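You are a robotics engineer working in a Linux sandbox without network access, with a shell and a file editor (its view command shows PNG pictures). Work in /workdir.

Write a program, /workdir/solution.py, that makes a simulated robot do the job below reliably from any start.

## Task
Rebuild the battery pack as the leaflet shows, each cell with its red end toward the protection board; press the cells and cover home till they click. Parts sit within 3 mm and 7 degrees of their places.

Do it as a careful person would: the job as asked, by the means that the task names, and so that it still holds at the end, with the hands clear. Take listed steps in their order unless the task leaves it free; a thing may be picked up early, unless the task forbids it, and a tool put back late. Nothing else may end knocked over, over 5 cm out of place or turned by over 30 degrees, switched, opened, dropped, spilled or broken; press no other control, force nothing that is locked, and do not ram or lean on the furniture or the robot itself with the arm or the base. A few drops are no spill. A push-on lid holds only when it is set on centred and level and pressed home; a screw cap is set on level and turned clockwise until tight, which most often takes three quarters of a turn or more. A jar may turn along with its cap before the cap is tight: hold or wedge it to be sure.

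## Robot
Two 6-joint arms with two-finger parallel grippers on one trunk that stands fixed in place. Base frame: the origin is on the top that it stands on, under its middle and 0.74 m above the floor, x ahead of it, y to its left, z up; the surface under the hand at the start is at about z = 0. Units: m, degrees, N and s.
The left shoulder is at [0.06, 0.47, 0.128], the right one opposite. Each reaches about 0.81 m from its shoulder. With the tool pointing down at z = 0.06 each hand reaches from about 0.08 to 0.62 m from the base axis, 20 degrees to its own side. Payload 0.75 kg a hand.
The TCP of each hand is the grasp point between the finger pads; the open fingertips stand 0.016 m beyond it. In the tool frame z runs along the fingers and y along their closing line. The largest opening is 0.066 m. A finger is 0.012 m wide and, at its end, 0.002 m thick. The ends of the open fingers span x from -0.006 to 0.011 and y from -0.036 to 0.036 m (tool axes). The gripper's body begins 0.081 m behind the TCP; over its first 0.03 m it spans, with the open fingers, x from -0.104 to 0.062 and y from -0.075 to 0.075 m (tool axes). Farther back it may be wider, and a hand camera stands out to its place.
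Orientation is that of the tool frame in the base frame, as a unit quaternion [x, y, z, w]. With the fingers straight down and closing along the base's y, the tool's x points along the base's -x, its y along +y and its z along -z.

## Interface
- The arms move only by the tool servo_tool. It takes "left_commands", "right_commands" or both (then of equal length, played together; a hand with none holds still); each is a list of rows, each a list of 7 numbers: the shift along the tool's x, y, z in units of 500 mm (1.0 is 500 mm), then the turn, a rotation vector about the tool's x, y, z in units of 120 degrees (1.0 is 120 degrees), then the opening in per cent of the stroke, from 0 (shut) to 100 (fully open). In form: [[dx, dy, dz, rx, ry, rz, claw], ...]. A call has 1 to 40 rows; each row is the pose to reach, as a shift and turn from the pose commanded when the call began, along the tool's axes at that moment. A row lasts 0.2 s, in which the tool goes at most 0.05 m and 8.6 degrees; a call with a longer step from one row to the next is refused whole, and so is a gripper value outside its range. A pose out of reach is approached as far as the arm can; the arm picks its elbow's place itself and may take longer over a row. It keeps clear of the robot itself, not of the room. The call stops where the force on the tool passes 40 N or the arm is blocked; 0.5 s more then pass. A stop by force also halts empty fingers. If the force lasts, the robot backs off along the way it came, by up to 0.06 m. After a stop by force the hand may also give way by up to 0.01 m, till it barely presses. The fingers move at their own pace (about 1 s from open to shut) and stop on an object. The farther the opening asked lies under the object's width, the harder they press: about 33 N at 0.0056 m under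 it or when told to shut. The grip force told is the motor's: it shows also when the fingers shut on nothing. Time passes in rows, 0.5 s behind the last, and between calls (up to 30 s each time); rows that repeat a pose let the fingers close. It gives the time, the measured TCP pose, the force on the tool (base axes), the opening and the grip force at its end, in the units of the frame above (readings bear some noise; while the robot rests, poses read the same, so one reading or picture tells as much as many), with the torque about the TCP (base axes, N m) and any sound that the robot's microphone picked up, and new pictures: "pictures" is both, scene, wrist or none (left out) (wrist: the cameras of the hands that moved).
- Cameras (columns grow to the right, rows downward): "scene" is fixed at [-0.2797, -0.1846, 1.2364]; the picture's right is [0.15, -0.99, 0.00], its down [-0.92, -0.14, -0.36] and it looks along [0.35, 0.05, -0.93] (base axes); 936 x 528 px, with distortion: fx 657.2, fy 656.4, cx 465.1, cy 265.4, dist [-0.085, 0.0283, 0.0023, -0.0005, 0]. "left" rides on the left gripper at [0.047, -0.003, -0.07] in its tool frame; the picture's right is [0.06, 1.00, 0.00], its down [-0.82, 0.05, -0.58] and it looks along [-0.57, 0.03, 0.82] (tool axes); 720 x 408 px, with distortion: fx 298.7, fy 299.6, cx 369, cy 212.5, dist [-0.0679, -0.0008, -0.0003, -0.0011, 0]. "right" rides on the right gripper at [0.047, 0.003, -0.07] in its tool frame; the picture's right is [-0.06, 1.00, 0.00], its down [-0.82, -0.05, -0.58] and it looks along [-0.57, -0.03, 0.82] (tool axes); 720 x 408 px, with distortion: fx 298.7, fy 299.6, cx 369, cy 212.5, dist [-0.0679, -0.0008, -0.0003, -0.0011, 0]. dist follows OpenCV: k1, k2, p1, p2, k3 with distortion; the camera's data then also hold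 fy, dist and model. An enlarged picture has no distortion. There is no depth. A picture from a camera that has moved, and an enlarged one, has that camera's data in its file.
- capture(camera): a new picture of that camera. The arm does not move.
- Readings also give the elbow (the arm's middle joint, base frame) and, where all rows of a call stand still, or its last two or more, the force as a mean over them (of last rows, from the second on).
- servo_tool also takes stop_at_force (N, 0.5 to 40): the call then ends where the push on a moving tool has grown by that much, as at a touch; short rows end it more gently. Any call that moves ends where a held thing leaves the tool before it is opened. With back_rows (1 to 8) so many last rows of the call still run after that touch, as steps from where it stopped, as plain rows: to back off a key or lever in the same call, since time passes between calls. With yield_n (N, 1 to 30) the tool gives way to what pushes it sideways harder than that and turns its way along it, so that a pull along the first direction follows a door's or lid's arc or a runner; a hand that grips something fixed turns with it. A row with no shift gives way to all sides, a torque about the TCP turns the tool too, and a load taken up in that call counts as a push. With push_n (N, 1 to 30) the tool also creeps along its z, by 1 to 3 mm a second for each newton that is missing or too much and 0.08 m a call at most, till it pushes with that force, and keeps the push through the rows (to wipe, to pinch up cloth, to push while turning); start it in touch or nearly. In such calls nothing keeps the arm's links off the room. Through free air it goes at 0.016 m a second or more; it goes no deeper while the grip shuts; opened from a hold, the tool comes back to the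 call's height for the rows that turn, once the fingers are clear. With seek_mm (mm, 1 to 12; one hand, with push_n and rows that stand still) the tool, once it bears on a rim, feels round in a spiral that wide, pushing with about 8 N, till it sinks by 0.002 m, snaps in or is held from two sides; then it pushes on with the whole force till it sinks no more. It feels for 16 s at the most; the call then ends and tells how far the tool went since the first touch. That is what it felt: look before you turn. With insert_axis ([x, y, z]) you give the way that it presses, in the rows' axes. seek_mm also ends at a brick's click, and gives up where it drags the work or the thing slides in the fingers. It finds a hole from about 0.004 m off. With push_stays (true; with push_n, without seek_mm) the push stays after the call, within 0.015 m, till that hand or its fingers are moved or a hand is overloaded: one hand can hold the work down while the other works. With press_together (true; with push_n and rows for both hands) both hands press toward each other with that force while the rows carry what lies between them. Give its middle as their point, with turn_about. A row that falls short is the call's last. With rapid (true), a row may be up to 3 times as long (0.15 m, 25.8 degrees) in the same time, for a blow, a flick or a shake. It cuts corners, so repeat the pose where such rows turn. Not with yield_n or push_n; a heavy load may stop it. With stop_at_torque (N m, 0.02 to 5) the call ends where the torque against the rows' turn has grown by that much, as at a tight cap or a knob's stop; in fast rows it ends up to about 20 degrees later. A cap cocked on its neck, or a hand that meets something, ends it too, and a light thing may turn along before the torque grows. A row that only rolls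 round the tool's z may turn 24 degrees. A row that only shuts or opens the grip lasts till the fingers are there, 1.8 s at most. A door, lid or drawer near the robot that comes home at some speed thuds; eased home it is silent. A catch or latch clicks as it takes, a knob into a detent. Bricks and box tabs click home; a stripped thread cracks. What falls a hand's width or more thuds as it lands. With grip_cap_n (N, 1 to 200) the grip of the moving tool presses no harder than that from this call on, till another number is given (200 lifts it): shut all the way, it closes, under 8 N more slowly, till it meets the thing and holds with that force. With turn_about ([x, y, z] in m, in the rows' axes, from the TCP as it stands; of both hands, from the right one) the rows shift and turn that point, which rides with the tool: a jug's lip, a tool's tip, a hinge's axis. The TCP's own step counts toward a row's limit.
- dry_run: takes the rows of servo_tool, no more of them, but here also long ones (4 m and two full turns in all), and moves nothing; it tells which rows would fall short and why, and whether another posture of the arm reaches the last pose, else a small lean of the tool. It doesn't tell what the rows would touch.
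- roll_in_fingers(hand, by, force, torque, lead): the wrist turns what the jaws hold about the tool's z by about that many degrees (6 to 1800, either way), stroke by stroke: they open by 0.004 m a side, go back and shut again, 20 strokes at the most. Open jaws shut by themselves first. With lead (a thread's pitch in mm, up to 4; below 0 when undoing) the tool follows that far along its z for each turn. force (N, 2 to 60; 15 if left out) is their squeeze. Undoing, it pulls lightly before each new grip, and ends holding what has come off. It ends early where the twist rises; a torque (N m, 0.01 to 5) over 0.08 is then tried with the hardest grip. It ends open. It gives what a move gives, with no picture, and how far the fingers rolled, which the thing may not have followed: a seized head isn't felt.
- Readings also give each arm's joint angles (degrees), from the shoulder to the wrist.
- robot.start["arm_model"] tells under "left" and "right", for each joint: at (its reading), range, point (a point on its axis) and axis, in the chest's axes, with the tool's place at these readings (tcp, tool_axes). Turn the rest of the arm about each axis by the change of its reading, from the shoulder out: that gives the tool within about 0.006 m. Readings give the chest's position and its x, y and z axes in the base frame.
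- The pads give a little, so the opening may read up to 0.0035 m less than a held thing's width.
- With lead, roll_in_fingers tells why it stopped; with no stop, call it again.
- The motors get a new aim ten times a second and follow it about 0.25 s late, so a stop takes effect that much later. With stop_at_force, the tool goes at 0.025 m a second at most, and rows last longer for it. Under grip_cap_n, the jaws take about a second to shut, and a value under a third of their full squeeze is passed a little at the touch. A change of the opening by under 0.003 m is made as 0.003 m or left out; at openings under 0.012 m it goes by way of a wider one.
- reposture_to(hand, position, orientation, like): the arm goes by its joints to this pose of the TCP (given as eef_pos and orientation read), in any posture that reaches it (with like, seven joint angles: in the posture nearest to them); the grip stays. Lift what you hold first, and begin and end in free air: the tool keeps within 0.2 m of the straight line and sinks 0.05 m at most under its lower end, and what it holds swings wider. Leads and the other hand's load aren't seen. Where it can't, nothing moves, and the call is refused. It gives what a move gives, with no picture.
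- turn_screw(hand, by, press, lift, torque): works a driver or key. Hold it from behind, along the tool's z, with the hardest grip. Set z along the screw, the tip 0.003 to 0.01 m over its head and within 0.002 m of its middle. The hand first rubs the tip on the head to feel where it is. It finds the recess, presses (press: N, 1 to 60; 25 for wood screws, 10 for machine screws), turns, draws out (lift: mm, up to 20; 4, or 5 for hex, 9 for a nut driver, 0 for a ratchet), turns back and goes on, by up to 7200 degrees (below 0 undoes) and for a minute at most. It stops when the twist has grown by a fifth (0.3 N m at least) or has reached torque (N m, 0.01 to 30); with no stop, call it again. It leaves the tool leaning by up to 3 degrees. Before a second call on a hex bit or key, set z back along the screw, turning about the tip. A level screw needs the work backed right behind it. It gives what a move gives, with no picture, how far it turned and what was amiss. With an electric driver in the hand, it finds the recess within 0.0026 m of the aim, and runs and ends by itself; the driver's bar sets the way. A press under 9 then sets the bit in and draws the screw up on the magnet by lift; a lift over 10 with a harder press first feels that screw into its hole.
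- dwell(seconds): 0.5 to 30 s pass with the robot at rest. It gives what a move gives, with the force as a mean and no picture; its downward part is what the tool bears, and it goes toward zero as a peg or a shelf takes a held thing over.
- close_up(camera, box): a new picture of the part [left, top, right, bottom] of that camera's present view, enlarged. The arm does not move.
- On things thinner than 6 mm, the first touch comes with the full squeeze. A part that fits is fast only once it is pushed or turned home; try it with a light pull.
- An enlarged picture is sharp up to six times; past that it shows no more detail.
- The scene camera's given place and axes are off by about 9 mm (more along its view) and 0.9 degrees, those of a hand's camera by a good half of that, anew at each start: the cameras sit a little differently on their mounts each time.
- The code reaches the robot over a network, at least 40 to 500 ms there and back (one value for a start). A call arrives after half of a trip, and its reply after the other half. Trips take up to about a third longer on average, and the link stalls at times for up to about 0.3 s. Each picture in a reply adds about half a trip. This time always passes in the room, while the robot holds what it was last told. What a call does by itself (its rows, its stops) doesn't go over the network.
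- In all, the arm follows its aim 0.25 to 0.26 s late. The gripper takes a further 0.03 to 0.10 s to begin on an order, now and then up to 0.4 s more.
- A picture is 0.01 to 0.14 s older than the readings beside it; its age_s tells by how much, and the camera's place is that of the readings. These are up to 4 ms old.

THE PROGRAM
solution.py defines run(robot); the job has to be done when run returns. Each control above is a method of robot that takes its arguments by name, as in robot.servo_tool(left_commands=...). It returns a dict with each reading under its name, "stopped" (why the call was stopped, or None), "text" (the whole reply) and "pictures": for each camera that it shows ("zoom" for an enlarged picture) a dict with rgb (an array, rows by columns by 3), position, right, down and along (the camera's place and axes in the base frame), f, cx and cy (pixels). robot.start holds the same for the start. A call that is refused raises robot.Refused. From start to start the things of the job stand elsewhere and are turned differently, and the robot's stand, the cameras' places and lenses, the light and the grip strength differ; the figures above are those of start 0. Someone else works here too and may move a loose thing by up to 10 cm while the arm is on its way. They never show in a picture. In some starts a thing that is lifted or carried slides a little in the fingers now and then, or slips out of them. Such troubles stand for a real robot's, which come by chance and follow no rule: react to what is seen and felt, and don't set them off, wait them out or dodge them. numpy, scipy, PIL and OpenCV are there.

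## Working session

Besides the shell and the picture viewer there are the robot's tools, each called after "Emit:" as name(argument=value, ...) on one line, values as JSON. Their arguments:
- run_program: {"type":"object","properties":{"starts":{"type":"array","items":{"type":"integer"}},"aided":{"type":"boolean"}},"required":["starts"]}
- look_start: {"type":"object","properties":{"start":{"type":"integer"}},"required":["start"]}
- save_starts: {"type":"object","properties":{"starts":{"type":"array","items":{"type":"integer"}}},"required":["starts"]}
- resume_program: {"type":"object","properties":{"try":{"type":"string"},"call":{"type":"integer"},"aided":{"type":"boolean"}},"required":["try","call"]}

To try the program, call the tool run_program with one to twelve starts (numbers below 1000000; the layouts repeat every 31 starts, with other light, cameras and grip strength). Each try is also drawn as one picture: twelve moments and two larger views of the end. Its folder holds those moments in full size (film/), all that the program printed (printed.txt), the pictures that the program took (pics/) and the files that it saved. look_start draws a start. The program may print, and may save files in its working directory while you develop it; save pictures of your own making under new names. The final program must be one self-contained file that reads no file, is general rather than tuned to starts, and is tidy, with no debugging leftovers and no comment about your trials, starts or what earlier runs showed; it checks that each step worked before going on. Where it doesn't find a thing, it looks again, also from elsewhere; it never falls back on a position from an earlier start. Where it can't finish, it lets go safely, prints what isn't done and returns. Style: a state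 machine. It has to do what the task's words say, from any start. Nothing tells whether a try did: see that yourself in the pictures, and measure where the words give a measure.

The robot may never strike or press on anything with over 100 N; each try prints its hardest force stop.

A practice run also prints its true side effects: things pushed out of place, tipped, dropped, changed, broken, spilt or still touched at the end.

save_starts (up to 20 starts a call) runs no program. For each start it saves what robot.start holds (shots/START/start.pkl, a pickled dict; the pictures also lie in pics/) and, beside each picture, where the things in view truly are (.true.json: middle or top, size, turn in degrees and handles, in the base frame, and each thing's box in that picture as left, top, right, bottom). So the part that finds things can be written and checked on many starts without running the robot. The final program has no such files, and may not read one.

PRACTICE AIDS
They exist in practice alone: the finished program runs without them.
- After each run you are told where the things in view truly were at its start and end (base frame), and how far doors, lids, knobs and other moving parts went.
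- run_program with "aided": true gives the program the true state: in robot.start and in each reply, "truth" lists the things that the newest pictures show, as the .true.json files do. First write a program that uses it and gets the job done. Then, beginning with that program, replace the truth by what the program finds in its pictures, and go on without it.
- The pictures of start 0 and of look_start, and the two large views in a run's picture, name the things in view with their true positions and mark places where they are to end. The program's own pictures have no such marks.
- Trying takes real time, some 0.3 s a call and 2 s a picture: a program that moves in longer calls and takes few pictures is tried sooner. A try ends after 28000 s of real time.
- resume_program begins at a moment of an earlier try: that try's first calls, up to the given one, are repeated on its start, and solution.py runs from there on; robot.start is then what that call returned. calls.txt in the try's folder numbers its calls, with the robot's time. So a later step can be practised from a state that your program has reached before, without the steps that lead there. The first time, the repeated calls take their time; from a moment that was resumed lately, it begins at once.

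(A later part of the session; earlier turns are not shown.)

```bash
cd /workdir; cat src/30_kin.py src/40_arm.py
```

```text
# ---------------------------------------------------------------- arm kinematics

MOVING = [0, 1, 3, 4, 5, 6]
WAIST_LIMIT = 76.4  # beyond it the arm would meet the robot's body
ELBOW_LIMIT = 18.0  # below it the arm is stretched
MARGINS = np.array([0.7, 3, 4, 5, 2.5, 4])  # degrees that each joint is to keep from its ends


def spin(axis, angles):
    """Rotation matrices about one axis, for any array of angles in radians."""
    cross = np.cross(np.eye(3), axis)
    angles = np.asarray(angles)[..., None, None]
    return np.eye(3) + np.sin(angles) * cross + (1 - np.cos(angles)) * (cross @ cross)


def apply(matrices, vectors):
    return np.einsum("...ij,...j->...i", matrices, vectors)


def angle_about(axis, u, v):
    return np.arctan2(np.cross(u, v) @ axis, (u * v).sum(-1) - (u @ axis) * (v @ axis))


class Chain:
    """The six joints of an arm, as the robot's model tells them. Angles in degrees, places in the base frame."""

    def __init__(self, model, start):
        chest = pose(np.array(start["chest position"]) * 1000, squared(np.array(start["chest axes"], float).T))
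        self.zero = np.array(model["at"], float)[MOVING]
        self.limits = np.array(model["range"], float)[MOVING]
        self.limits[0], self.limits[2, 0] = (-WAIST_LIMIT, WAIST_LIMIT), ELBOW_LIMIT
        self.points = move(chest, np.array(model["point"])[MOVING] * 1000)
        self.axes = np.array([chest[:3, :3] @ unit(model["axis"][k]) for k in MOVING])
        self.tool = chest @ pose(np.array(model["tcp"]) * 1000, squared(np.array(model["tool_axes"], float).T))

    def at(self, q):
        """The tool's poses for any array of joint angles."""
        angles = np.radians(q - self.zero)
        T = np.tile(self.tool, angles.shape[:-1] + (1, 1))
        for k in reversed(range(6)):
            T[..., :3, 3] -= self.points[k]
            T[..., :3, :] = spin(self.axes[k], angles[..., k]) @ T[..., :3, :]
            T[..., :3, 3] += self.points[k]
        return T

    def jacobian(self, q):
        """The tool's shift (mm) and turn (radians) per degree of each joint."""
        here, *there = self.at(q + np.vstack([np.zeros(6), 0.1 * np.eye(6)]))
        return 10 * np.array([np.r_[T[:3, 3] - here[:3, 3], rotvec(T[:3, :3] @ here[:3, :3].T)] for T in there]).T

    def solve(self, T):
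        """Joint angles for any array of tool poses, whatever their limits; not a number where out of reach."""
        a, (_, shoulder, elbow, _, wrist, _) = self.axes, self.points
        whole = T @ inv(self.tool)
        aim = apply(whole[..., :3, :3], wrist) + whole[..., :3, 3] - shoulder
        upper, lower = elbow - shoulder, wrist - elbow
        waist = angle_about(a[0], upper + lower, aim)
        aim = apply(spin(a[0], -waist), aim)
        cosine = ((aim ** 2).sum(-1) - upper @ upper - lower @ lower) / (2 * np.sqrt((upper @ upper) * (lower @ lower)))
        bent = angle_about(a[2], upper, lower)
        bend = np.sign(bent) * np.arccos(np.where(np.abs(cosine) < 1, cosine, np.nan)) - bent
        lift = angle_about(a[1], upper + apply(spin(a[2], bend), lower), aim)
        rest = spin(a[2], -bend) @ spin(a[1], -lift) @ spin(a[0], -waist) @ whole[..., :3, :3]
        pointing, cocked = apply(rest, a[5]), angle_about(a[4], a[3], a[5])
        pitch = np.sign(cocked) * np.arccos(np.clip(pointing @ a[3], -1, 1)) - cocked
        twist = angle_about(a[3], apply(spin(a[4], pitch), a[5]), pointing)
        roll = angle_about(a[5], a[4], apply(spin(a[4], -pitch) @ spin(a[3], -twist) @ rest, a[4]))
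        q = self.zero + np.degrees(np.stack([waist, lift, bend, twist, pitch, roll], -1))
        return (q + 180) % 360 - 180

    def room(self, q):
        """How many margins are left to the nearest joint's end; below zero also where out of reach."""
        left = np.minimum(q - self.limits[:, 0], self.limits[:, 1] - q)
        return np.nan_to_num((left / MARGINS).min(-1), nan=-90.0)


# ---------------------------------------------------------------- moving an arm with soft, sticky joints

ROW_UNITS = np.array([1 / 500] * 3 + [np.degrees(1) / 120] * 3)
PLAY = np.array([0.23, 0.62, 0.24, 0.12, 0.1, 0.25])  # degrees by which friction keeps each joint behind its aim
STIFFNESS = np.array([43, 350, 340, 12, 40, 12])  # N m a radian
BEARING = 11.0  # newtons upward, more than friction makes: the tool bears on something


class Arm:
    """One arm. 'q' holds the joints' readings and 'aim' the angles commanded; true poses are in the work frame."""

    def __init__(self, robot, side):
        self.robot, self.side = robot, side
        self.sign = 1 if side == "right" else -1
        self.chain = Chain(robot.start["arm_model"][side], robot.start)
        self.base, self.offsets = np.eye(4), np.zeros(6)
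        self.read(robot.start)
        self.told_mount = self.mount = inv(self.chain.at(self.q)) @ View.of(robot.start["pictures"][side]).told
        self.aim, self.way, self.play = self.chain.zero.copy(), np.zeros(6), PLAY.copy()
        self.opening = STROKE
        self.clicked = self.parked = False

    def read(self, reply):
        """Takes the readings in; the TCP's place refines the rounded angles."""
        rounded = np.array(reply[f"{self.side}_joint angles"], float)[MOVING]
        J = self.chain.jacobian(rounded)[:3]
        miss = np.array(reply[f"{self.side}_eef_pos"]) * 1000 - self.chain.at(rounded)[:3, 3]
        self.q = rounded + J.T @ np.linalg.solve(J @ J.T + 3 * np.eye(3), miss)
        self.width = reply[f"{self.side}_gripper_width"] * 1000
        self.bearing = reply[f"{self.side}_ft_force"][2] > BEARING

    def tool(self, q=None):
        return self.base @ self.chain.at((self.q if q is None else q) + self.offsets)

    def camera(self):
        return self.tool() @ self.mount

    def solve(self, T):
        return self.chain.solve(inv(self.base) @ T) - self.offsets

    def rows(self, aims):
        here = inv(self.chain.at(self.aim))
        steps = np.array([unstep(here @ T) for T in self.chain.at(aims)])
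        for last, this in zip(steps[:, 3:], steps[1:, 3:]):
            if (this - last) @ unit(this) > np.pi:  # a turn goes on past half a circle
                this -= 2 * np.pi * unit(this)
        return {f"{self.side}_commands": [[*map(float, six * ROW_UNITS), 100 * self.opening / STROKE] for six in steps]}

    def reaches(self, path):
        """Whether the robot would let the arm take a path of joint angles."""
        aims = path[np.linspace(0, len(path) - 1, min(len(path), 40)).astype(int)] + self.aim - self.q
        return "short" not in self.robot.dry_run(**self.rows(aims))["text"]

    def send(self, aims):
        """Plays one row for each set of angles; tells whether all of them were played."""
        reply = self.robot.servo_tool(**self.rows(np.array(aims)))
        self.read(reply)
        self.clicked |= "snap" in reply["text"] or "click" in reply["text"]
        whole = not reply["stopped"] and "short" not in reply["text"]
        self.aim, self.way = (np.array(aims[-1]), self.way) if whole else (self.q, np.zeros(6))
        return whole

    def follow(self, path):
        """Leads the readings along a path of joint angles, crossing each joint's play wherever it turns back."""
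        if not np.isfinite(path).all():
            return False
        lead, last, aims = self.aim - self.q, self.q, []
        for q in path:
            way = np.where(np.abs(q - last) > 0.06, np.sign(q - last), 0)
            lead = lead + np.where(way != 0, way - self.way, 0) * self.play
            self.way, last = np.where(way != 0, way, self.way), np.where(way != 0, q, last)
            aims.append(np.clip(last + lead, *self.chain.limits.T))
        aims.append(aims[-1])
        return all(self.send(part) for part in np.array_split(aims, -(-len(aims) // 20)))

    def nudge(self, q):
        """A small step, from which the arm learns the play of the joints that turn back."""
        before, lead, way = self.q, self.aim - self.q, self.way
        whole = self.follow([q])
        turned = (self.way * way < 0) & whole
        felt = 0.47 * self.way * (self.aim - self.q - lead)
        felt = np.where(np.abs(self.q - before) > 0.12, felt, np.maximum(1.15 * felt, self.play))
        self.play = np.where(turned, np.clip(0.7 * self.play + 0.3 * felt, 0.5 * PLAY, 1.8 * PLAY), self.play)

    def correction(self, miss, care):
        """The step of waist, shoulder and elbow that promises the least miss; a joint that turns back is less sure."""
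        J = care[:, None] * (self.base[:3, :3] @ self.chain.jacobian(self.q)[:3])
        best = (np.sum((care * miss) ** 2), np.zeros(6))
        for joints in ([0], [1], [2], [0, 1], [0, 2], [1, 2], [0, 1, 2]):
            change = np.zeros(6)
            change[joints] = np.linalg.lstsq(J[:, joints], care * miss, rcond=None)[0]
            scatter = np.where(change != 0, 0.055 + 0.2 * self.play * (change * self.way < 0), 0)
            cost = np.sum((care * miss - J @ change) ** 2) + np.sum((J * scatter) ** 2)
            if cost < best[0] and np.abs(change[joints]).min() > 0.06:
                best = (cost, change)
        return best[1]

    def settle(self, T, across=0.8, height=1.2, angle=1.2, tries=6):
        """Corrects what friction and sag have left of the way to a nearby pose; tells whether it got there."""
        care = across / np.array([across, across, height])
        for attempt in range(tries + 1):
            miss, turned = move(T, TIP) - move(self.tool(), TIP), gap(self.tool(), T)[1]
            if np.linalg.norm(care * miss) < across and turned < angle:
                return True
            change = self.solve(T) - self.q if turned > angle else self.correction(miss, care)
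            if attempt == tries or self.bearing or not 0 < np.abs(change).max() < 8:
                return False
            self.nudge(self.q + change)

    def lead_for(self, load):
        """The lead of each joint, in degrees, that makes the tool press down with a force."""
        J = self.chain.jacobian(self.q)
        return -load * J[2] * np.degrees(1) ** 2 / 1000 / STIFFNESS

    def push(self, forces, home):
        """Presses down with one force after the other, up to the first after a click that takes the fingertips below
        the height 'home', but only lightly while they stay far above it. Tells whether they got there."""
        touch, start = self.aim, self.tool()
        for force in forces:
            clicked = self.clicked
            sunk = self.solve(raised(start, (self.tool() - start)[2, 3])) - self.solve(start)
            whole = self.send(np.linspace(self.aim, touch + sunk + self.lead_for(force), 3)[[1, 2, 2]])
            left = move(self.tool(), TIP)[2] - home
            if (clicked and left < 0) or not whole or (force > 20 and left > 5):
                break
        self.send(np.linspace(self.aim, touch, 4)[1:])
        return left < 0

    def line(self, *poses, pace=8.0):
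        """Joint angles along the straight ways through some poses."""
        steps = []
        for here, there in zip((self.tool(), *poses), poses):
            distance, angle = gap(here, there)
            count = int(max(distance / pace, angle / 4)) + 1
            steps += [blend(here, there, share) for share in np.linspace(0, 1, count + 1)[1:]]
        return self.solve(np.array(steps))

    def glide(self, *poses, pace=8.0):
        return self.follow(self.line(*poses, pace=pace))

    def sweep(self, path):
        """Follows a long path in steps that fit a row, starting and ending gently."""
        poses = self.tool(path)
        gaps = np.array([gap(A, B) for A, B in zip(poses, poses[1:])])
        marks = np.r_[0, np.cumsum((gaps / (28, 6)).max(1) + 1e-6)]
        count = int(marks[-1]) + 1
        stops = np.r_[0.4, np.arange(1, count), count - 0.35, count - 0.1, count] * marks[-1] / count
        return self.follow(np.stack([np.interp(stops, marks, joint) for joint in path.T], 1))

    def grip(self, opening):
        self.opening = opening
        return self.send([self.aim] * 2)

    def look(self, points=None):
        """A picture of the hand's camera, enlarged to some points of the work frame if given."""
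        return close_up(self.robot, self.side, None if points is None else move(inv(self.camera()), points))

    def blinds(self):
        """The fingers in the camera's frame."""
        return [solid.at(inv(self.mount)) for solid in fingers(self.width)]


class Calibration:
    """Works out where the base stands, and each arm's joint offsets and camera mount, from what the hands see."""

    DOUBT = np.r_[15, 15, 0.5, 0.05, 0.05, 1.5, np.tile([2.0] * 6 + [4.0, 4.0, 9.0] + [0.5] * 3, 2)]
    FLOOR = np.diag((np.array([0.35] * 3 + [0.12] * 3) * DEGREES) ** 2)

    def __init__(self, arms, base):
        self.arms, self.base = arms, base
        self.sights, self.tips = [], {}
        self.x = np.zeros(len(self.DOUBT))
        self.adopt(self.x)

    def adopt(self, x):
        for arm, own in zip(self.arms, x[6:].reshape(2, 12)):
            arm.base = self.base @ step(x[:6] * DEGREES)
            arm.offsets, arm.mount = own[:6], arm.told_mount @ step(own[6:] * DEGREES)

    def rebase(self, T):
        self.base = T @ self.base
        self.adopt(self.x)

    def add(self, arm, fit):
        spread = np.linalg.inv(fit.firmness + 1e-4 * np.eye(6)) + self.FLOOR
        self.sights.append((arm, arm.q, inv(fit.T @ fit.hinge), fit.hinge, np.linalg.inv(np.linalg.cholesky(spread))))
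        self.solve()

    def add_tip(self, arm, fit):
        if fit.good(self.tips[arm].support if arm in self.tips else 0.8):
            self.tips[arm] = fit
            self.solve()

    def count(self, arm):
        return sum(sight[0] is arm for sight in self.sights)

    def sure(self, arm):
        """Whether an arm has had enough sights, its fingertips were seen well, and all of it agrees."""
        seen = self.count(arm) >= 5 and arm in self.tips and self.tips[arm].good(0.95)
        return seen and np.abs(self.misses(self.x)[len(self.x):]).max() < 4

    def misses(self, x):
        self.adopt(x)
        sights = [weight @ unstep(seen @ inv(arm.tool(q) @ arm.mount) @ hinge) for arm, q, seen, hinge, weight in self.sights]
        tips = [(move(inv(arm.mount), TIP) - move(fit.T, TIP)) / 0.15 for arm, fit in self.tips.items()]
        return np.concatenate([x / self.DOUBT, *sights, *tips])

    def solve(self):
        self.x = least_squares(self.misses, self.x, loss="soft_l1", f_scale=2.0, x_scale=self.DOUBT, max_nfev=15,
                               ftol=1e-4).x
        self.adopt(self.x)
```

```bash
cd /workdir; cat src/50_plan.py src/60_sight.py
```

```text
# ---------------------------------------------------------------- choosing grips, ways into seats, and routes

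HOVER = 42.0  # the hand looks at a part from this far before it takes hold
LIFT = 15.0  # a part is lifted straight up by this much before the hand draws back
SLACK = 7.0  # by how much the fingers open wider than a part
SHALLOWEST = 9  # by how much a grip may stay short of its full depth
FAR = 15.0  # clearances count up to here
RELAY = 40.0  # the cost of putting a part down on its way, to take a better hold


def grips(width, height, depth, offsets, pitches, yaws=(0, 180), twists=(0,), cost=0.0):
    """Ways to take hold of a part. Fingers that come with a twist turn it on the table as they shut."""
    return [(hand((offset, 0, height), yaw + twist, pitch) @ pose((0, 0, depth)),
             hand((offset, 0, height), yaw, pitch) @ pose((0, 0, depth)), width, twist, cost + (offset / 10) ** 2 + abs(twist))
            for yaw, twist, pitch, offset in product(yaws, twists, pitches, offsets)]


class Kind:
    """A sort of part: its looks, its bulk, the height of its origin as it lies, and the ways to take hold of it.
    For each there is the tool's pose in the part's frame before the fingers shut ('grips') and after ('holds').
    It may be set down at any of its 'rolls'; for a round part they are all the same."""

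    def __init__(self, name, solids, bulk, rest, options, rolls=(0,), is_round=False):
        self.name, self.solids, self.bulk, self.rest, self.round = name, solids, bulk, rest, is_round
        self.grips, self.holds, self.widths, self.twists, self.costs = map(np.array, zip(*options))
        self.openings = np.clip(self.widths + SLACK + 0.6 * np.abs(self.twists), 22, STROKE)
        self.rolls = np.array([pose(axes=turn(EX, roll)) for roll in rolls])
        self.leans = self.rolls if is_round else np.eye(4)[None]
        self.points = np.vstack([np.linspace(a, b, int(np.linalg.norm(b - a) / 12) + 2)
                                 for solid in bulk for a, b in solid.corners[solid.all_edges()]])


GENTLE, ANY = range(-40, 41, 8), range(-56, 57, 4)
STEEP = [pitch for pitch in ANY if abs(pitch) >= 32]
CELLS = Kind("cell", CELL, [rod([(-32.5, 9.4), (32.5, 9.4)], sides=8)], 9.1,
             grips(18, 0, 7, (0, -8, 8, -16, 16, -24, 24), GENTLE)
             + grips(18, 0, 7, (0, -20, 20), STEEP, twists=(0, -20, 20, -40, 40), cost=6), range(-54, 55, 6), True)
PCBS = Kind("protection board", PCB, PCB[:2], 0.0,
            grips(9, 9, 0, (0,), ANY) + grips(22, 9, 0, (0,), ANY, (-90, 90), cost=2)
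            + grips(9, 11, 0, (0,), ANY, twists=(-15, 15, -30, 30, -45, 45))
            + grips(22, 13, 3, (0,), np.outer(SIDES, range(60, 81, 4)).ravel(), (-90, 90), cost=2), (0, -18, 18, -34, 34))
COVERS = Kind("cover", COVER, COVER[:1], 0.0, grips(58, 6, 0, (0, -12, 12, -24, 24, -40, 40), GENTLE))


class Part:
    def __init__(self, kind, T):
        self.kind, self.T = kind, unrolled(T) if kind.round else T

    def bulk(self):
        return [solid.at(self.T) for solid in self.kind.bulk]

    def astray(self):
        """Whether the part lies on the shell."""
        return any(floor(point) > BOARD_TOP for point in move(self.T, self.kind.points))


def unrolled(T, up=EZ):
    """A round part's pose, turned about its x so that its z points up as far as it can."""
    across = unit(np.cross(up, T[:3, 0]))
    return pose(T[:3, 3], np.c_[T[:3, 0], across, np.cross(T[:3, 0], across)])


class Seat:
    """A place for a part. Each of its ways is a row of the part's poses: it hovers at the first, and is in free air
    for the first 'free' of them. Laid in, it stands no more than 'proud' above its pose; pressed, it has a 'top'."""

    def __init__(self, name, kind, stage, poses, ways, free, proud, top=None):
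        self.name, self.kind, self.stage, self.poses, self.ways = name, kind, stage, poses, np.array(ways)
        self.free, self.proud, self.top = free, proud, top
        self.filled, self.clicked, self.tries, self.presses = False, False, 0, 0

    def holds(self, T, across=2.5, height=2.5, angle=4.5):
        """Whether a part at a pose, if any, lies in the seat."""
        if T is None:
            return False
        T = Part(self.kind, T).T
        shift = T[:3, 3] - self.poses[0][:3, 3]
        return np.hypot(*shift[:2]) < across and shift[2] < height and min(gap(T, home)[1] for home in self.poses) < angle


def straight_ways(poses, heights):
    return [[raised(T, height) for height in heights] for T in poses]


def cell_ways(x, y):
    """A cell goes in with one end low, is slid till that end meets its contact, and is then laid level."""
    steps = ((-2.5, 57, 10), (-2.5, 47, 10), (-2.5, 37.5, 10), (5.5, 37.5, 10), (5.5, 33.5, 3), (4, 30.5, 0), (1, 27, 0))
    return [[pose((x + end * shift, y, z), turn(EY, end * slope) @ turn(EX, lean)) for shift, z, slope in steps]
            for end in SIDES for lean in range(-24, 25, 6)]


def leaflet_seats():
    """The seats in the leaflet's order: the board, the far row of cells, the near row, the cover."""
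    pegs, lid = [pose((104.1, 0, 18), turn(EZ, side * 90)) for side in SIDES], [pose((0, 0, 19))]
    cells = [Seat(f"cell {k + 1} of the {row} row", CELLS, stage, [pose((x, y, 26))], cell_ways(x, y), 3, 8.0, 33.0)
             for stage, row, y in ((1, "far", ROW_Y), (2, "near", -ROW_Y)) for k, x in enumerate(SLOT_X)]
    return [Seat("protection board", PCBS, 0, pegs, straight_ways(pegs, (26, 11, 8, -3)), 3, 4.0), *cells,
            Seat("cover", COVERS, 3, lid, straight_ways(lid, (36, 22, 14, 9, -3)), 4, 3.5, 37.5)]


def floor(place):
    """The height at which things lie at a place: in the shell, on the kit board or on the table."""
    x, y = np.abs(place[:2])
    return 21.0 if x < 121 and y < 29 else BOARD_TOP if x < 220 and y < 120 else 0.0


def clearance(solids, poses, points):
    """For each of an array of poses, how near the points that ride on it come to any of the solids."""
    flat = poses.reshape(-1, 4, 4).astype(np.float32)
    placed = points.astype(np.float32) @ flat[:, :3, :3].transpose(0, 2, 1) + flat[:, None, :3, 3]
    placed = np.ascontiguousarray(placed.reshape(-1, 3).T)
    least = np.full(placed.shape[1], FAR)
    low, high = placed.min(1, initial=1e9), placed.max(1, initial=-1e9)
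    for solid in solids:
        start, end = solid.corners.min(0) - FAR, solid.corners.max(0) + FAR
        if (start < high).all() and (end > low).all():
            near = np.flatnonzero(placed[2] < end[2])
            near = near[((placed[:, near].T > start) & (placed[:, near].T < end)).all(1)]
            least[near] = np.minimum(least[near], solid.depth(placed[:, near].T))
    return least.reshape(len(flat), len(points)).min(1).reshape(poses.shape[:-2])


def lifted(poses):
    """Where the tool goes with a part that it has taken."""
    return raised(poses @ pose((0, 0, -HOVER)), LIFT)


def tilt(poses):
    return np.degrees(np.arccos(np.clip(-poses[..., 2, 2], -1, 1)))


def crowding(room, comfort, least):
    """The cost of a clearance."""
    return np.where(room > least, 6 * np.maximum(1 - room / comfort, 0) ** 2, np.inf)


class Bench:
    """What stands where, and what the hands can do about it."""

    def __init__(self, arms):
        self.arms, self.seats, self.loose, self.fixtures = arms, leaflet_seats(), [], {}
        self.barred = []

    def placed(self):
        return [Part(seat.kind, seat.poses[0]) for seat in self.seats if seat.filled]

    def pack(self):
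        """The looks of the shell with all that it holds."""
        return SHELL + [solid.at(part.T) for part in self.placed() for solid in part.kind.solids]

    def in_place(self, kind, T, camera):
        """Whether what a camera shows at a pose is a part that is in its seat already, seen at a wrong distance."""
        return any(seat.filled and seat.kind is kind and seat.holds(toward(camera[:3, 3], T, seat.poses[0][2, 3]), 5, 1, 12)
                   for seat in self.seats)

    def wanted(self, kind):
        return sum(seat.kind is kind and not seat.filled for seat in self.seats)

    def firm(self):
        """What a hand must never touch on its way."""
        parts = [solid for part in self.placed() for solid in part.bulk()]
        return parts + self.fixtures.get("leaflet", LEAFLET_ZONE) + UPRIGHTS + [solid.at(self.arms[0].base) for solid in ROBOT]

    def yielding(self, but=None):
        """What a finger may edge aside a little, where there is no other way to a part."""
        return [solid for part in self.loose if part is not but for solid in part.bulk()] + self.fixtures.get("tray", [])

    def obstacles(self, but=None):
        return self.firm() + self.yielding(but)

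    def strain(self, arm, poses):
        """The cost of poses that stretch the arm, bring a joint near its end, or are like one that it would not reach."""
        q = arm.solve(poses)
        room = arm.chain.room(q)
        for owner, T in self.barred:
            if owner is arm:
                room[np.abs((poses - T)[..., :3, :] * (60, 60, 60, 1)).max((-1, -2)) < 10] = 0
        return np.where(room > 1, np.maximum(3 - room, 0) ** 2 + np.maximum(3 - q[..., 2] / 20, 0) ** 2, np.inf)

    def grasps(self, part):
        """The tool's poses for each lean and grip of a part, and what they cost each arm."""
        kind = part.kind
        poses = part.T @ kind.leans[:, None] @ kind.grips
        course = np.array([poses, lifted(poses)])
        reached = np.isfinite([self.strain(arm, course).max(0) for arm in self.arms]).any(0)
        allowed = reached & (tilt(poses) < 58) & ~((kind.twists != 0) & part.astray())
        cost = np.where(allowed, (tilt(poses) / 15) ** 2 + kind.costs, np.inf)
        for width, opening in set(zip(kind.widths, kind.openings)):
            mine = np.isfinite(cost) & (kind.widths == width) & (kind.openings == opening)
            opened = hand_points(opening)
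            inner = fingertip_points(width, width + 3)
            outer = np.vstack([fingertip_points(opening, opening + SLACK), opened[8:24] + (0, 0, 2)])
            chosen, back = poses[mine], np.zeros(mine.sum())
            for _ in range(SHALLOWEST + 1):
                blocked = (clearance(GROUND, chosen, inner) < 0.3) | (clearance(GROUND, raised(chosen, 3), outer) < 0)
                chosen[blocked] = chosen[blocked] @ pose((0, 0, -1))
                back += blocked
            extra = np.where(back > SHALLOWEST, np.inf, back ** 2 / 6 + 5 * np.maximum(back - 5, 0))
            sound = np.isfinite(extra)
            for solids, points, comfort, least in ((self.firm(), opened, 6, -1), (self.yielding(part), opened, 6, -9),
                                                   (GROUND, opened[24:], 3, -1)):
                extra[sound] += crowding(clearance(solids, chosen[sound], points), comfort, least)
            poses[mine] = chosen
            cost[mine] += extra
        course = np.array([poses, lifted(poses)])
        return poses, {arm: cost + self.strain(arm, course).max(0) for arm in self.arms}

    def layings(self, seat, holds, widths, but=None):
        """What each way into a seat costs each arm, for each of some poses of the tool in the part's frame."""
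        course = seat.ways[:, None, [0, 2, -1]] @ holds[:, None]
        cost = (tilt(course).max(-1) / 12) ** 2
        for width in set(widths):
            mine = (widths == width) & (cost < 20)
            room = clearance(self.obstacles(but), raised(course[mine][:, -1], 2), hand_points(min(width + 5, STROKE)))
            cost[mine] += crowding(room, 2, -1)
        cost[cost >= 20] = np.inf
        return {arm: cost + self.strain(arm, course).max(-1) for arm in self.arms}

    def best(self, part, grasps, seat, layings):
        """The cheapest plan for one part and one seat."""
        poses, costs = grasps
        plans = []
        for arm in self.arms:
            total = costs[arm] + np.minimum(layings[arm].min(0), RELAY)
            lean, grip = np.unravel_index(total.argmin(), total.shape)
            plans.append(Plan(total[lean, grip], arm, part, seat, poses[lean, grip], grip))
        return min(plans, key=lambda plan: plan.cost)

    def ready(self, seat):
        """Whether it is a seat's turn, and nothing lies in the way."""
        due = all(other.filled for other in self.seats if other.stage < seat.stage)
        return due and not any(part.astray() for part in self.loose)

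    def plans(self):
        """Shares the loose parts out among the empty seats; gives the plans for the next stage, the best first.
        A part that lies astray on the shell goes before all others."""
        astray = [part for part in self.loose if part.astray()][:1]
        first = next(seat for seat in self.seats if not seat.filled and all(seat.kind is part.kind for part in astray))
        kind, last = first.kind, first.stage if astray else np.inf
        seats = [seat for seat in self.seats if seat.kind is kind and not seat.filled and seat.stage <= last]
        grasps = {part: self.grasps(part) for part in astray or self.loose if part.kind is kind}
        layings = {seat: self.layings(seat, kind.holds, kind.widths, *astray) for seat in seats}
        table = [[self.best(part, grasps[part], seat, layings[seat]) for seat in seats] for part in grasps]
        costs = np.reshape([min(plan.cost, 100) * (1.05 if plan.seat.stage == first.stage else 1)
                            for row in table for plan in row], (-1, len(seats)))
        shared = [table[row][column] for row, column in zip(*linear_sum_assignment(costs))]
        return sorted((plan for plan in shared if plan.seat.stage == first.stage), key=lambda plan: plan.cost)

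    def replan(self, plan):
        """The best plan for the same part and seat, now that the part is known better; a grip like the last is favoured."""
        poses, costs = self.grasps(plan.part)
        change = np.abs((poses - plan.grasp)[..., :3, :] * (60, 60, 60, 1)).max((-1, -2))
        costs = {arm: cost + np.minimum(change / 12, 2) + 2 * (arm is not plan.arm) for arm, cost in costs.items()}
        kind = plan.part.kind
        return self.best(plan.part, (poses, costs), plan.seat, self.layings(plan.seat, kind.holds, kind.widths, plan.part))

    def cheapest(self, poses, costs, opening, arms):
        """Of some poses of an empty hand, the best one that is clear, and the arm for it."""
        room = clearance(self.obstacles() + GROUND, poses, hand_points(opening))
        totals = np.array([costs + crowding(room, FAR, 5) + self.strain(arm, poses) + 2 * arm.parked for arm in arms])
        number, index = np.unravel_index(totals.argmin(), totals.shape)
        return (arms[number], poses[index]) if np.isfinite(totals.min()) else (None, None)

    def vantage(self, point, distance):
        """An arm and a pose from which its camera sees a point from above, clear of the fingers."""
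        poses = np.array([hand((0, 0, 0), *angles) for angles in product(range(0, 360, 45), *[range(-30, 31, 15)] * 2)])
        cameras = poses @ self.arms[0].mount
        rays = cameras[:, :3, :3] @ unit((0, -0.3, 1))
        poses[:, :3, 3] += point - distance * rays - cameras[:, :3, 3]
        return self.cheapest(poses, (tilt(poses) / 20) ** 2 + 12 * (1 + rays[:, 2]), STROKE, self.arms)

    def resting_place(self, plan, hold):
        """The held part's pose at a free, flat spot from which one of the hands can bring it to its seat."""
        kind = plan.part.kind
        spots = np.array([pose((x, y, kind.rest + floor((x, y))), turn(EZ, yaw))
                          for x, y, yaw in product(range(-280, 301, 30), range(-200, 101, 30), range(0, 360, 45))])
        flat = np.array([len({floor(corner) for corner in move(T, kind.bulk[0].corners)}) == 1 for T in spots])
        spots = spots[flat & (clearance(GROUND, raised(spots, 2), kind.points) > 1)
                      & (clearance(self.obstacles(), spots, kind.points) > 12)]
        central = kind.costs == 0
        layings = self.layings(plan.seat, kind.grips[central], kind.widths[central])
        again = spots[:, None] @ kind.grips[central]
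        onward = np.min([self.strain(arm, again) + (tilt(again) / 15) ** 2 + layings[arm].min(0) for arm in self.arms],
                        (0, 2))
        poses = spots[:, None] @ kind.rolls
        cost = (np.minimum(onward, RELAY) + np.linalg.norm((spots - plan.arm.tool())[:, :3, 3], axis=1) / 100)[:, None]
        cost = cost + (tilt(poses @ hold) / 15) ** 2 + self.strain(plan.arm, poses @ hold)
        cost += self.strain(plan.arm, raised(poses @ hold, HOVER)) + (0 if kind.round else 60 * kind.rolls[:, 1, 2] ** 2)
        sound, points = np.isfinite(cost), hand_points(min(plan.width + SLACK, STROKE))
        cost[sound] += (crowding(clearance(self.obstacles(), poses[sound] @ hold, points), 10, 3)
                        + crowding(clearance(GROUND, poses[sound] @ hold, points), 1, -2.5))
        return poses.reshape(-1, 4, 4)[cost.argmin()] if np.isfinite(cost.min(initial=np.inf)) else None

    def route(self, arm, goal, load):
        """Joint angles on the way to a posture: even in the joints, bowed up or aside as far as it takes to be clear."""
        solids = self.obstacles() + GROUND
        points = np.vstack([hand_points(max(arm.width, arm.opening)), load])
        shares = np.linspace(0, 1, 49)
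        even = arm.tool(arm.q + shares[:, None] * (goal - arm.q))
        need = min(10, *clearance(solids, even[[0, -1]], points)) - 1
        bow = np.sin(np.minimum(2 * np.minimum(shares, 1 - shares) / 0.6, 1) * np.pi / 2)
        best = (min(need, 0), None)
        for aside, up in sorted(product((0, -30, 30, -70, 70, -120), (0, 12, 25, 45, 80, 130)), key=np.linalg.norm):
            poses = even.copy()
            poses[:, 1:3, 3] += np.outer(bow, (aside, up))
            path = arm.solve(poses)
            reached = arm.chain.room(path).min() > min(0.3, *arm.chain.room(path[[0, -1]])) - 0.01
            if reached and np.abs(np.diff(path, axis=0)).max() < 20:
                room = clearance(solids, poses, points).min()
                if room > need:
                    return path
                best = max(best, (room, path), key=lambda option: option[0])
        return best[1]


class Plan:
    """An arm takes a part at a pose of the tool, with one of its kind's grips, and brings it to a seat."""

    def __init__(self, cost, arm, part, seat, grasp, grip):
        self.cost, self.arm, self.part, self.seat, self.grasp = cost, arm, part, seat, grasp
        self.width, self.twist, self.opening = part.kind.widths[grip], part.kind.twists[grip], part.kind.openings[grip]
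        self.misses = 0


# ---------------------------------------------------------------- recognising things

TABLE = ((-340, 400), (-330, 240))
# For each kind: the grain of the search in mm, its step in degrees, and how much of the outlines of its
# first two solids has to be found.
SEARCH = {CELLS: (2.0, 10, (0.5, 0.5)), COVERS: (4.0, 4, (0.65, 0.5)), PCBS: (1.5, 10, (0.65, 0.3))}
ON_SIDE = pose((0, 0, 9), turn(EX, -104.4))  # how the protection board may lie after a fall


def surround(T, solids, margin):
    """The corners of a box round a shape at a pose."""
    corners = np.vstack([solid.corners for solid in solids])
    return move(T, block(*np.c_[corners.min(0) - (margin, margin, 0), corners.max(0) + (margin, margin, 0)]).corners)


def area_corners(area):
    return block(*area, (0, 40)).corners


def toward(eye, T, height):
    """A pose, moved along the line of sight to another height."""
    return pose((eye - T[:3, 3]) * (height - T[2, 3]) / (eye[2] - T[2, 3])) @ T


def convincing(fit, kind):
    return fit.whole(0.5, 16) and all(fit.good(least, 8, fit.owner == k) for k, least in enumerate(SEARCH[kind][2]))


def find_shell(view, camera, pack, area, facing):
    """The shell's pose in an area of the frame in which the camera is given, or None."""
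    fits = [fit_outline(view, pack + [KIT_BOARD], inv(camera) @ T, [10, 10, 8, 0.7, 0.7, 4], [6, 4, 3, 2], spacing=3)
            for _, T in hunt(view, camera, JIG, area, 0, 3.0, facing + np.arange(-15, 16, 3), 3)]
    fits = [fit for fit in fits if fit.good(0.6, 40, fit.owner < len(pack))]
    return camera @ max(fits, key=lambda fit: fit.support).T if fits else None


def find_fixture(view, camera, solids, area, blinds=()):
    """The pose of a large thing that stands in an area of the table, or None."""
    T = inv(camera) @ pose((*np.mean(area, 1), 0))
    T = slide(view, solids, T, np.ptp(area, axis=1) / 2, np.arange(-9, 9.1, 1.5), pitch=3, blockers=blinds)
    fit = fit_outline(view, solids, T, [5, 5, 0.5, 0.1, 0.1, 2], [6, 4, 3], blinds, spacing=3)
    return camera @ fit.T if fit.good(0.38) else None


def find_parts(view, camera, kind, area, blinds=(), depth=1.0, fallen=False):
    """The parts of a kind that a picture shows in an area, the surest first; 'depth' is the doubt about their height."""
    grain, angle, _ = SEARCH[kind]
    eye, found = camera[:3, 3], []
    for stance in [pose((0, 0, kind.rest))] + [ON_SIDE] * (fallen and kind is PCBS):
        height, attitude = stance[2, 3], pose(axes=stance[:3, :3])
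        solids = [solid.at(attitude) for solid in kind.solids]
        for score, T in hunt(view, camera, solids[:2], area, height + 3, grain, np.arange(0, 360, angle), 12):
            T = inv(camera) @ toward(eye, T, height + floor(T[:3, 3]))
            fit = fit_outline(view, solids, T, [6, 6, depth, 0.5, depth, 6], [6, 4, 3, 2, 1.5], blinds, spacing=2)
            if convincing(fit, kind):
                found.append((score * fit.support ** 3, Part(kind, camera @ fit.T @ attitude)))
    return [part for _, part in sorted(found, key=lambda pair: -pair[0])]


def best_fit(fits):
    """The pose that the best of some fits gives, if it is good enough; no more are made after a very good one."""
    best = None
    for fit in fits:
        if fit.whole(best.support if best else 0.6):
            best = fit
        if fit.whole(0.75):
            break
    return best and best.T


def refine_part(view, camera, part, blinds):
    """A part's pose from a close picture, or None if it isn't near where it was thought to be.
    It may lie higher or lower, and lean on something; against dark things only the cover's label shows."""
    kind, level = part.kind, raised(flattened(part.T), part.T[2, 3])
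    doubt = [6, 6, 6, 0.5 if kind.round else 6, 6, 6]
    slopes = [turn(EY, side * 9) for side in SIDES] + [turn(EX, side * 18) for side in SIDES if not kind.round]
    guesses = [(None, lifts) for lifts in ((-4, 0, 4), (8, 12, 16, 20), (-8, -12))] + [(axes, (-4, 0, 4, 8)) for axes in slopes]

    def attempt(axes, lifts, solids):
        attitude = pose(axes=axes) @ inv(level) @ part.T
        T = slide(view, [solid.at(attitude) for solid in solids], inv(camera) @ level, (12, 12), (-8, -4, 0, 4, 8), lifts,
                  2, blinds)
        return fit_outline(view, solids, T @ attitude, doubt, [4, 3, 2, 1, 1, 0.7], blinds, spacing=3)

    looks = (COVER, COVER[1:]) if kind is COVERS else (kind.solids,)
    T = best_fit(attempt(*guess, solids) for guess in guesses for solids in looks)
    if T is None:
        return None
    T, eye = camera @ T, camera[:3, 3]
    return toward(eye, T, max(T[2, 3], kind.rest + min(floor(T[:3, 3]), BOARD_TOP)))


def refine_held(view, arm, kind, held):
    """A held part's pose in the tool's frame, where it may have slid or swung between the fingers; or None."""
    blinds, doubt = arm.blinds(), [4, 2, 4, 0.5 if kind.round else 4, 3 if kind is PCBS else 6, 3]
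    swung = [inv(arm.mount) @ pose(TIP, turn(EY, swing)) @ pose(-TIP) @ held for swing in (0, -12, 12, -25, 25)]
    starts = chain(swung[:1], (slide(view, kind.solids, T, (24, 2), (0,), (-8, -4, 0, 4), 2, blinds) for T in swung))
    T = best_fit(fit_outline(view, kind.solids, T, doubt, [3, 2, 1.5, 1, 0.7], blinds, spacing=3) for T in starts)
    return None if T is None else arm.mount @ T


def fit_shell(view, arm, solids, search, load=()):
    """The shell in a hand's picture, looked for up to 'search' mm from where the arm's readings put it."""
    camera, blinds = arm.camera(), arm.blinds() + list(load)
    ray = camera[:3, :3] @ (0, -0.4, 1)
    pivot = np.array([np.clip(camera[0, 3] + ray[0] * (15 - camera[2, 3]) / ray[2], -110, 110), 0, 15])
    if not search:
        return fit_outline(view, solids, inv(camera), [2] * 3 + [0.6] * 3, [3, 2, 1.5, 1, 1], blinds, pivot)
    T = slide(view, solids, inv(camera), (search, search), (-4, 0, 4), np.linspace(-1, 1, 5) * min(search / 2, 16), 3.0,
              blinds, pivot)
    return fit_outline(view, solids, T, [15] * 3 + [5] * 3, [8, 8, 6, 4, 2, 1, 1], blinds, pivot, 5)


def fit_fingertips(views, arm):
    """The fingers in the camera's frame. They are what stays dark in all of some pictures."""
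    solids, first = fingers(arm.width), views[0]
    view = View(np.max([view.rgb for view in views], 0), first.f, first.centre, first.told)
    starts = [slide(view, solids, pose((0, 0, depth)) @ inv(arm.told_mount), (13.5, 13.5), pitch=1.5, pivot=TIP)
              for depth in range(-24, 33, 4)]
    fits = [fit_outline(view, solids, T, [5] * 3 + [0.5] * 3, [3, 2, 1, 0.7], pivot=TIP, spacing=2) for T in starts]
    return max(fits, key=lambda fit: fit.support)


def find_seated(view, camera, seat, blinds):
    """The pose of a part that a picture shows in a seat, the right way round, or None."""
    fit = fit_outline(view, seat.kind.solids, inv(camera) @ seat.poses[0], [2] * 6, [2, 1.5, 1, 1], blinds, spacing=2)
    return camera @ fit.T if fit.whole(0.68) else None
```

```bash
cd /workdir; sed -n 1,250p src/70_job.py
```

```text
# ---------------------------------------------------------------- the job, as a state machine

SHELL_AREA = ((100, 450), (-220, 220))  # in the base frame
# What else stands on the table: the shape that is looked for, the shape that is kept clear of, and where to look.
FIXTURES = {"leaflet": (LEAFLET_FACE, LEAFLET, ((-120, 150), (110, 230))), "tray": (TRAY[:1], TRAY, ((-470, -340), (10, 200)))}
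# Views of the shell for calibrating: fingertips' x and height, yaw, pitch and lean, mirrored for the left arm.
CALIBRATION_VIEWS = ((70, 95, 0, 0, 0), (70, 60, 0, 0, -15), (20, 55, 0, -18, 0), (95, 60, 0, 12, 8),
                     (30, 60, 180, 0, 0), (60, 80, 180, 10, 12), (50, 70, 45, 0, 0))
PUSHES = (9, 15, 21, 28, 35, 42)  # newtons, asked one after the other till the click
MOST_TRIES, MOST_MISSES, MOST_SEARCHES, MOST_REFUSALS = 12, 3, 3, 4


class Job:
    """Each state is a method that returns the next state, or None at the end."""

    def __init__(self, robot):
        self.robot = robot
        self.arms = [Arm(robot, side) for side in ("right", "left")]
        self.bench = Bench(self.arms)
        self.told_scene = View.of(robot.start["pictures"]["scene"]).told
        self.calibration = None
        self.scene = None  # the scene camera's pose, if that camera shows the shell
        self.uncalibrated = list(self.arms)
        self.ghosts = []  # parts that the scene camera showed, but that a hand's camera didn't find
        self.plan = self.way = None
        self.seat = None  # the seat that is being pressed or checked
        self.doubtful = []  # seats that wait to be checked
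        self.inspected = False
        self.hold = None  # the tool's pose in the frame of the part that it holds
        self.shell, self.witness = np.eye(4), None  # the shell's pose as it was last seen, and by which arm
        self.searches = self.refusals = 0
        self.trouble = None

    def run(self):
        state = self.begin
        while state is not None:
            try:
                state = state()
            except self.robot.Refused:
                self.refusals += 1
                if self.refusals > 2 * MOST_REFUSALS:
                    state = self.report
                elif self.refusals > MOST_REFUSALS or self.calibration is None:
                    state = self.give_up("the robot refused its orders")
                else:
                    state = self.recover

    # ------------------------------------------------------------ moving about

    def parking(self, arm):
        """Where a hand waits: to its own side, and farther ahead where the scene camera has to look past its elbow."""
        ahead = 410 if -arm.sign * self.told_scene[1, 3] > 450 else 270
        return arm.base @ pose((ahead, -arm.sign * 480, 250), DOWN)

    def route(self, arm, T):
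        load = np.zeros((0, 3))
        if self.hold is not None and arm is self.plan.arm:
            load = move(inv(self.hold), self.plan.part.kind.points)
        return self.bench.route(arm, arm.solve(T), load)

    def park(self, *arms):
        for arm in arms:
            if not arm.parked:
                arm.opening = STROKE if arm.width > STROKE - 2 else arm.opening
                path = self.route(arm, self.parking(arm))
                arm.parked = path is not None and arm.sweep(path)
        return all(arm.parked for arm in arms)

    def travel(self, arm, T, then=()):
        """Takes a hand to a pose, if the robot will let it go there and on through further poses."""
        if not self.park(*[other for other in self.arms if other is not arm]):
            return False
        path = self.route(arm, T)
        if path is None or not arm.reaches(np.vstack([path, *[arm.solve(further) for further in then]])):
            self.bench.barred.append((arm, T))
            return False
        arm.parked = False
        return arm.sweep(path)

    def holding(self):
        return self.hold is not None and -4.5 < self.plan.arm.width - self.plan.width < 1.5

    def let_go(self):
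        """Opens the fingers a little and takes them up and away."""
        arm, self.hold = self.plan.arm, None
        arm.grip(min(max(self.plan.width, arm.width) + SLACK, STROKE))
        arm.glide(raised(arm.tool(), 30))

    def look_at(self, point, distance, frame=None):
        """Brings a hand's camera over a point; gives the arm and its picture."""
        arm, T = self.bench.vantage(np.array(point, float), distance)
        if arm is not None:
            arm.opening = STROKE
        return (arm, arm.look(frame)) if arm is not None and self.travel(arm, T) else (None, None)

    # ------------------------------------------------------------ finding out where things are

    def begin(self):
        """Takes both hands out of the view and finds the shell, which all other places are measured from."""
        for arm in self.arms:
            arm.parked = arm.glide(self.parking(arm), pace=25)
        for margin in (150, 400):
            frame = move(inv(self.told_scene), area_corners(np.add(SHELL_AREA, (-margin, margin))))
            shell = find_shell(close_up(self.robot, "scene", frame), self.told_scene, SHELL, SHELL_AREA, -90)
            if shell is not None:
                self.scene = inv(shell) @ self.told_scene
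                self.calibration = Calibration(self.arms, inv(flattened(shell)))
                return self.survey
        return self.scout

    def scout(self):
        """The scene camera doesn't show the shell: the hands look for it, and will do all the looking from then on."""
        for y, arm in product((200, 80), self.arms):
            arm.glide(pose((200, -arm.sign * y, 250), DOWN), pace=25)
            view = arm.look()
            arm.parked = arm.glide(self.parking(arm), pace=25)
            shell = find_shell(view, view.told, SHELL, SHELL_AREA, -90)
            if shell is not None:
                self.calibration = Calibration(self.arms, inv(flattened(shell)))
                return self.calibrate
        return self.give_up("the shell was not found")

    def note(self, view, camera, area, blinds=(), depth=1.0, ghosts=()):
        """Adds the missing parts that a picture shows to those known."""
        for kind in filter(self.missing, SEARCH):
            for part in find_parts(view, camera, kind, area, blinds, depth, fallen=self.plan is not None):
                taken = [solid for other in self.bench.loose + self.bench.placed()
                         if other.kind is kind or kind is PCBS for solid in other.bulk()]
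                taken += [solid for solids in self.bench.fixtures.values() for solid in solids]
                column = part.T[:3, 3] + np.outer(np.arange(-10, 11, 5), EZ)
                known = any(solid.depth(column).min() < 0 for solid in taken) or self.bench.in_place(kind, part.T, camera)
                false = any(ghost.kind is kind and gap(ghost.T, part.T)[0] < 5 for ghost in ghosts)
                if self.missing(kind) and not known and not false:
                    self.bench.loose.append(part)

    def note_fixtures(self, view, camera, blinds=()):
        for name, (face, solids, area) in FIXTURES.items():
            T = None if name in self.bench.fixtures else find_fixture(view, camera, face, area, blinds)
            if T is not None:
                self.bench.fixtures[name] = [solid.at(T) for solid in solids]

    def keep_centred(self, shell, tolerance):
        """If the shell has been shifted, measures all places from it anew. Gives its pose after that."""
        if shell is None or np.abs(move(shell, JIG[0].corners) - JIG[0].corners)[:, :2].max() < tolerance:
            return shell
        back = inv(flattened(shell))
        self.scene = None if self.scene is None else back @ self.scene
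        self.calibration.rebase(back)
        for part in self.bench.loose:
            part.T = part.T if part.astray() else back @ part.T
        self.bench.fixtures = {name: [solid.at(back) for solid in solids] for name, solids in self.bench.fixtures.items()}
        return back @ shell

    def missing(self, kind):
        return self.bench.wanted(kind) - sum(part.kind is kind for part in self.bench.loose)

    def survey(self):
        """Finds the leaflet, the tray and the loose parts with the scene camera."""
        self.bench.loose = []
        if self.scene is None:
            return self.calibrate if self.uncalibrated else self.search
        self.park(*self.arms)
        if len(self.bench.fixtures) < len(FIXTURES):
            frame = np.vstack([move(pose((*np.mean(area, 1), 0)), surround(np.eye(4), solids, 60))
                               for _, solids, area in FIXTURES.values()])
            self.note_fixtures(close_up(self.robot, "scene", move(inv(self.scene), frame)), self.scene)
        view = close_up(self.robot, "scene", move(inv(self.scene), area_corners(TABLE)))
        self.keep_centred(find_shell(view, self.scene, self.bench.pack(), ((-130, 130), (-130, 130)), 0), 8)
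        self.note(view, self.scene, TABLE, ghosts=self.ghosts)
        return self.calibrate if self.uncalibrated else self.search

    def calibrate(self):
        """Lets one hand look at the shell from several sides, to learn where its fingers and camera truly are."""
        arm, views = self.uncalibrated[0], []
        arm.opening = STROKE
        for x, z, yaw, pitch, lean in CALIBRATION_VIEWS:
            shifts = np.arange(-30, 121, 15)
            poses = np.array([hand((arm.sign * (x + shift), 0, z), yaw + 90 - 90 * arm.sign, pitch, arm.sign * lean + more)
                              for more in (0, -10 * arm.sign, 10 * arm.sign) for shift in shifts])
            costs = np.concatenate([(shifts / 30) ** 2 + extra for extra in (0, 3, 3)])
            _, T = self.bench.cheapest(poses, costs, STROKE, [arm])
            if self.calibration.sure(arm) or T is None or not self.travel(arm, T):
                continue
            views.append(arm.look())
            self.calibration.add_tip(arm, fit_fingertips(views, arm))
            fit = fit_shell(views[-1], arm, SHELL, 12 if self.calibration.count(arm) else 54)
            if fit.good(0.6, 150):
                self.calibration.add(arm, fit)
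        if self.calibration.count(arm) < 3 or arm not in self.calibration.tips:
            return self.give_up(f"the {arm.side} hand could not make out the shell")
        self.uncalibrated.pop(0)
        return self.calibrate if self.uncalibrated else self.search

    def search(self):
        """Looks with the hands' cameras for things that the scene camera didn't show; for parts first round the mast."""
        for name, (_, _, area) in FIXTURES.items():
            arm, view = (None, None) if name in self.bench.fixtures else self.look_at((*np.mean(area, 1), 0), 350)
            if view is not None:
                self.note_fixtures(view, arm.camera(), arm.blinds())
        mast = self.arms[0].base[:2, 3]
        stations = product(*[np.arange(low + 70, high, 140) for low, high in TABLE])
        for x, y in sorted(stations, key=lambda station: np.linalg.norm(station - mast - (0, 100))):
            if not any(self.missing(kind) for kind in SEARCH):
                return self.choose
            arm, view = self.look_at((x, y, 10), 260)
            if view is not None:
                self.note(view, arm.camera(), ((x - 180, x + 180), (y - 180, y + 180)), arm.blinds(), 4.0)
        self.ghosts, self.searches = [], self.searches + 1
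        return self.choose

    # ------------------------------------------------------------ bringing one part to its seat

    def choose(self):
        """Picks the next part, its seat, the arm and the grip."""
        if self.doubtful:
            self.seat = self.doubtful.pop(0)
            self.seat.presses = 0
            return self.check
        if all(seat.filled for seat in self.bench.seats):
            return self.finish
        plans = self.bench.plans()
        if not plans:
            return self.survey if self.searches < MOST_SEARCHES else self.give_up("a part was not found")
        self.plan = plans[0]
        if not np.isfinite(self.plan.cost):
            return self.retry(self.plan.seat, self.reconsider)
        if self.plan.part.kind is COVERS and not self.plan.part.astray():
            return self.retry(self.plan.seat, self.take_aim if self.inspected else self.inspect)
        return self.retry(self.plan.seat, self.approach)

    def retry(self, seat, state):
        seat.tries += 1
        return state if seat.tries <= MOST_TRIES else self.give_up(f"the {seat.name} took too many tries")

    def reconsider(self):
        """No grip seems to work: measures the part closely, and gives the grips that failed another chance."""
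        part, self.bench.barred = self.plan.part, []
        arm, view = self.look_at(part.T[:3, 3], 150, surround(part.T, part.kind.solids, 25))
        if view is not None and not self.measure(view, arm, part):
            self.ghosts.append(part)
            return self.survey
        return self.choose

    def measure(self, view, arm, part):
        """Corrects a loose part's pose from a hand's picture; tells whether the picture shows it."""
        others = [solid.at(inv(arm.camera())) for solid in self.bench.obstacles(part)]
        T = refine_part(view, arm.camera(), part, arm.blinds() + others)
        found = T is not None and not self.bench.in_place(part.kind, T, arm.camera())
```

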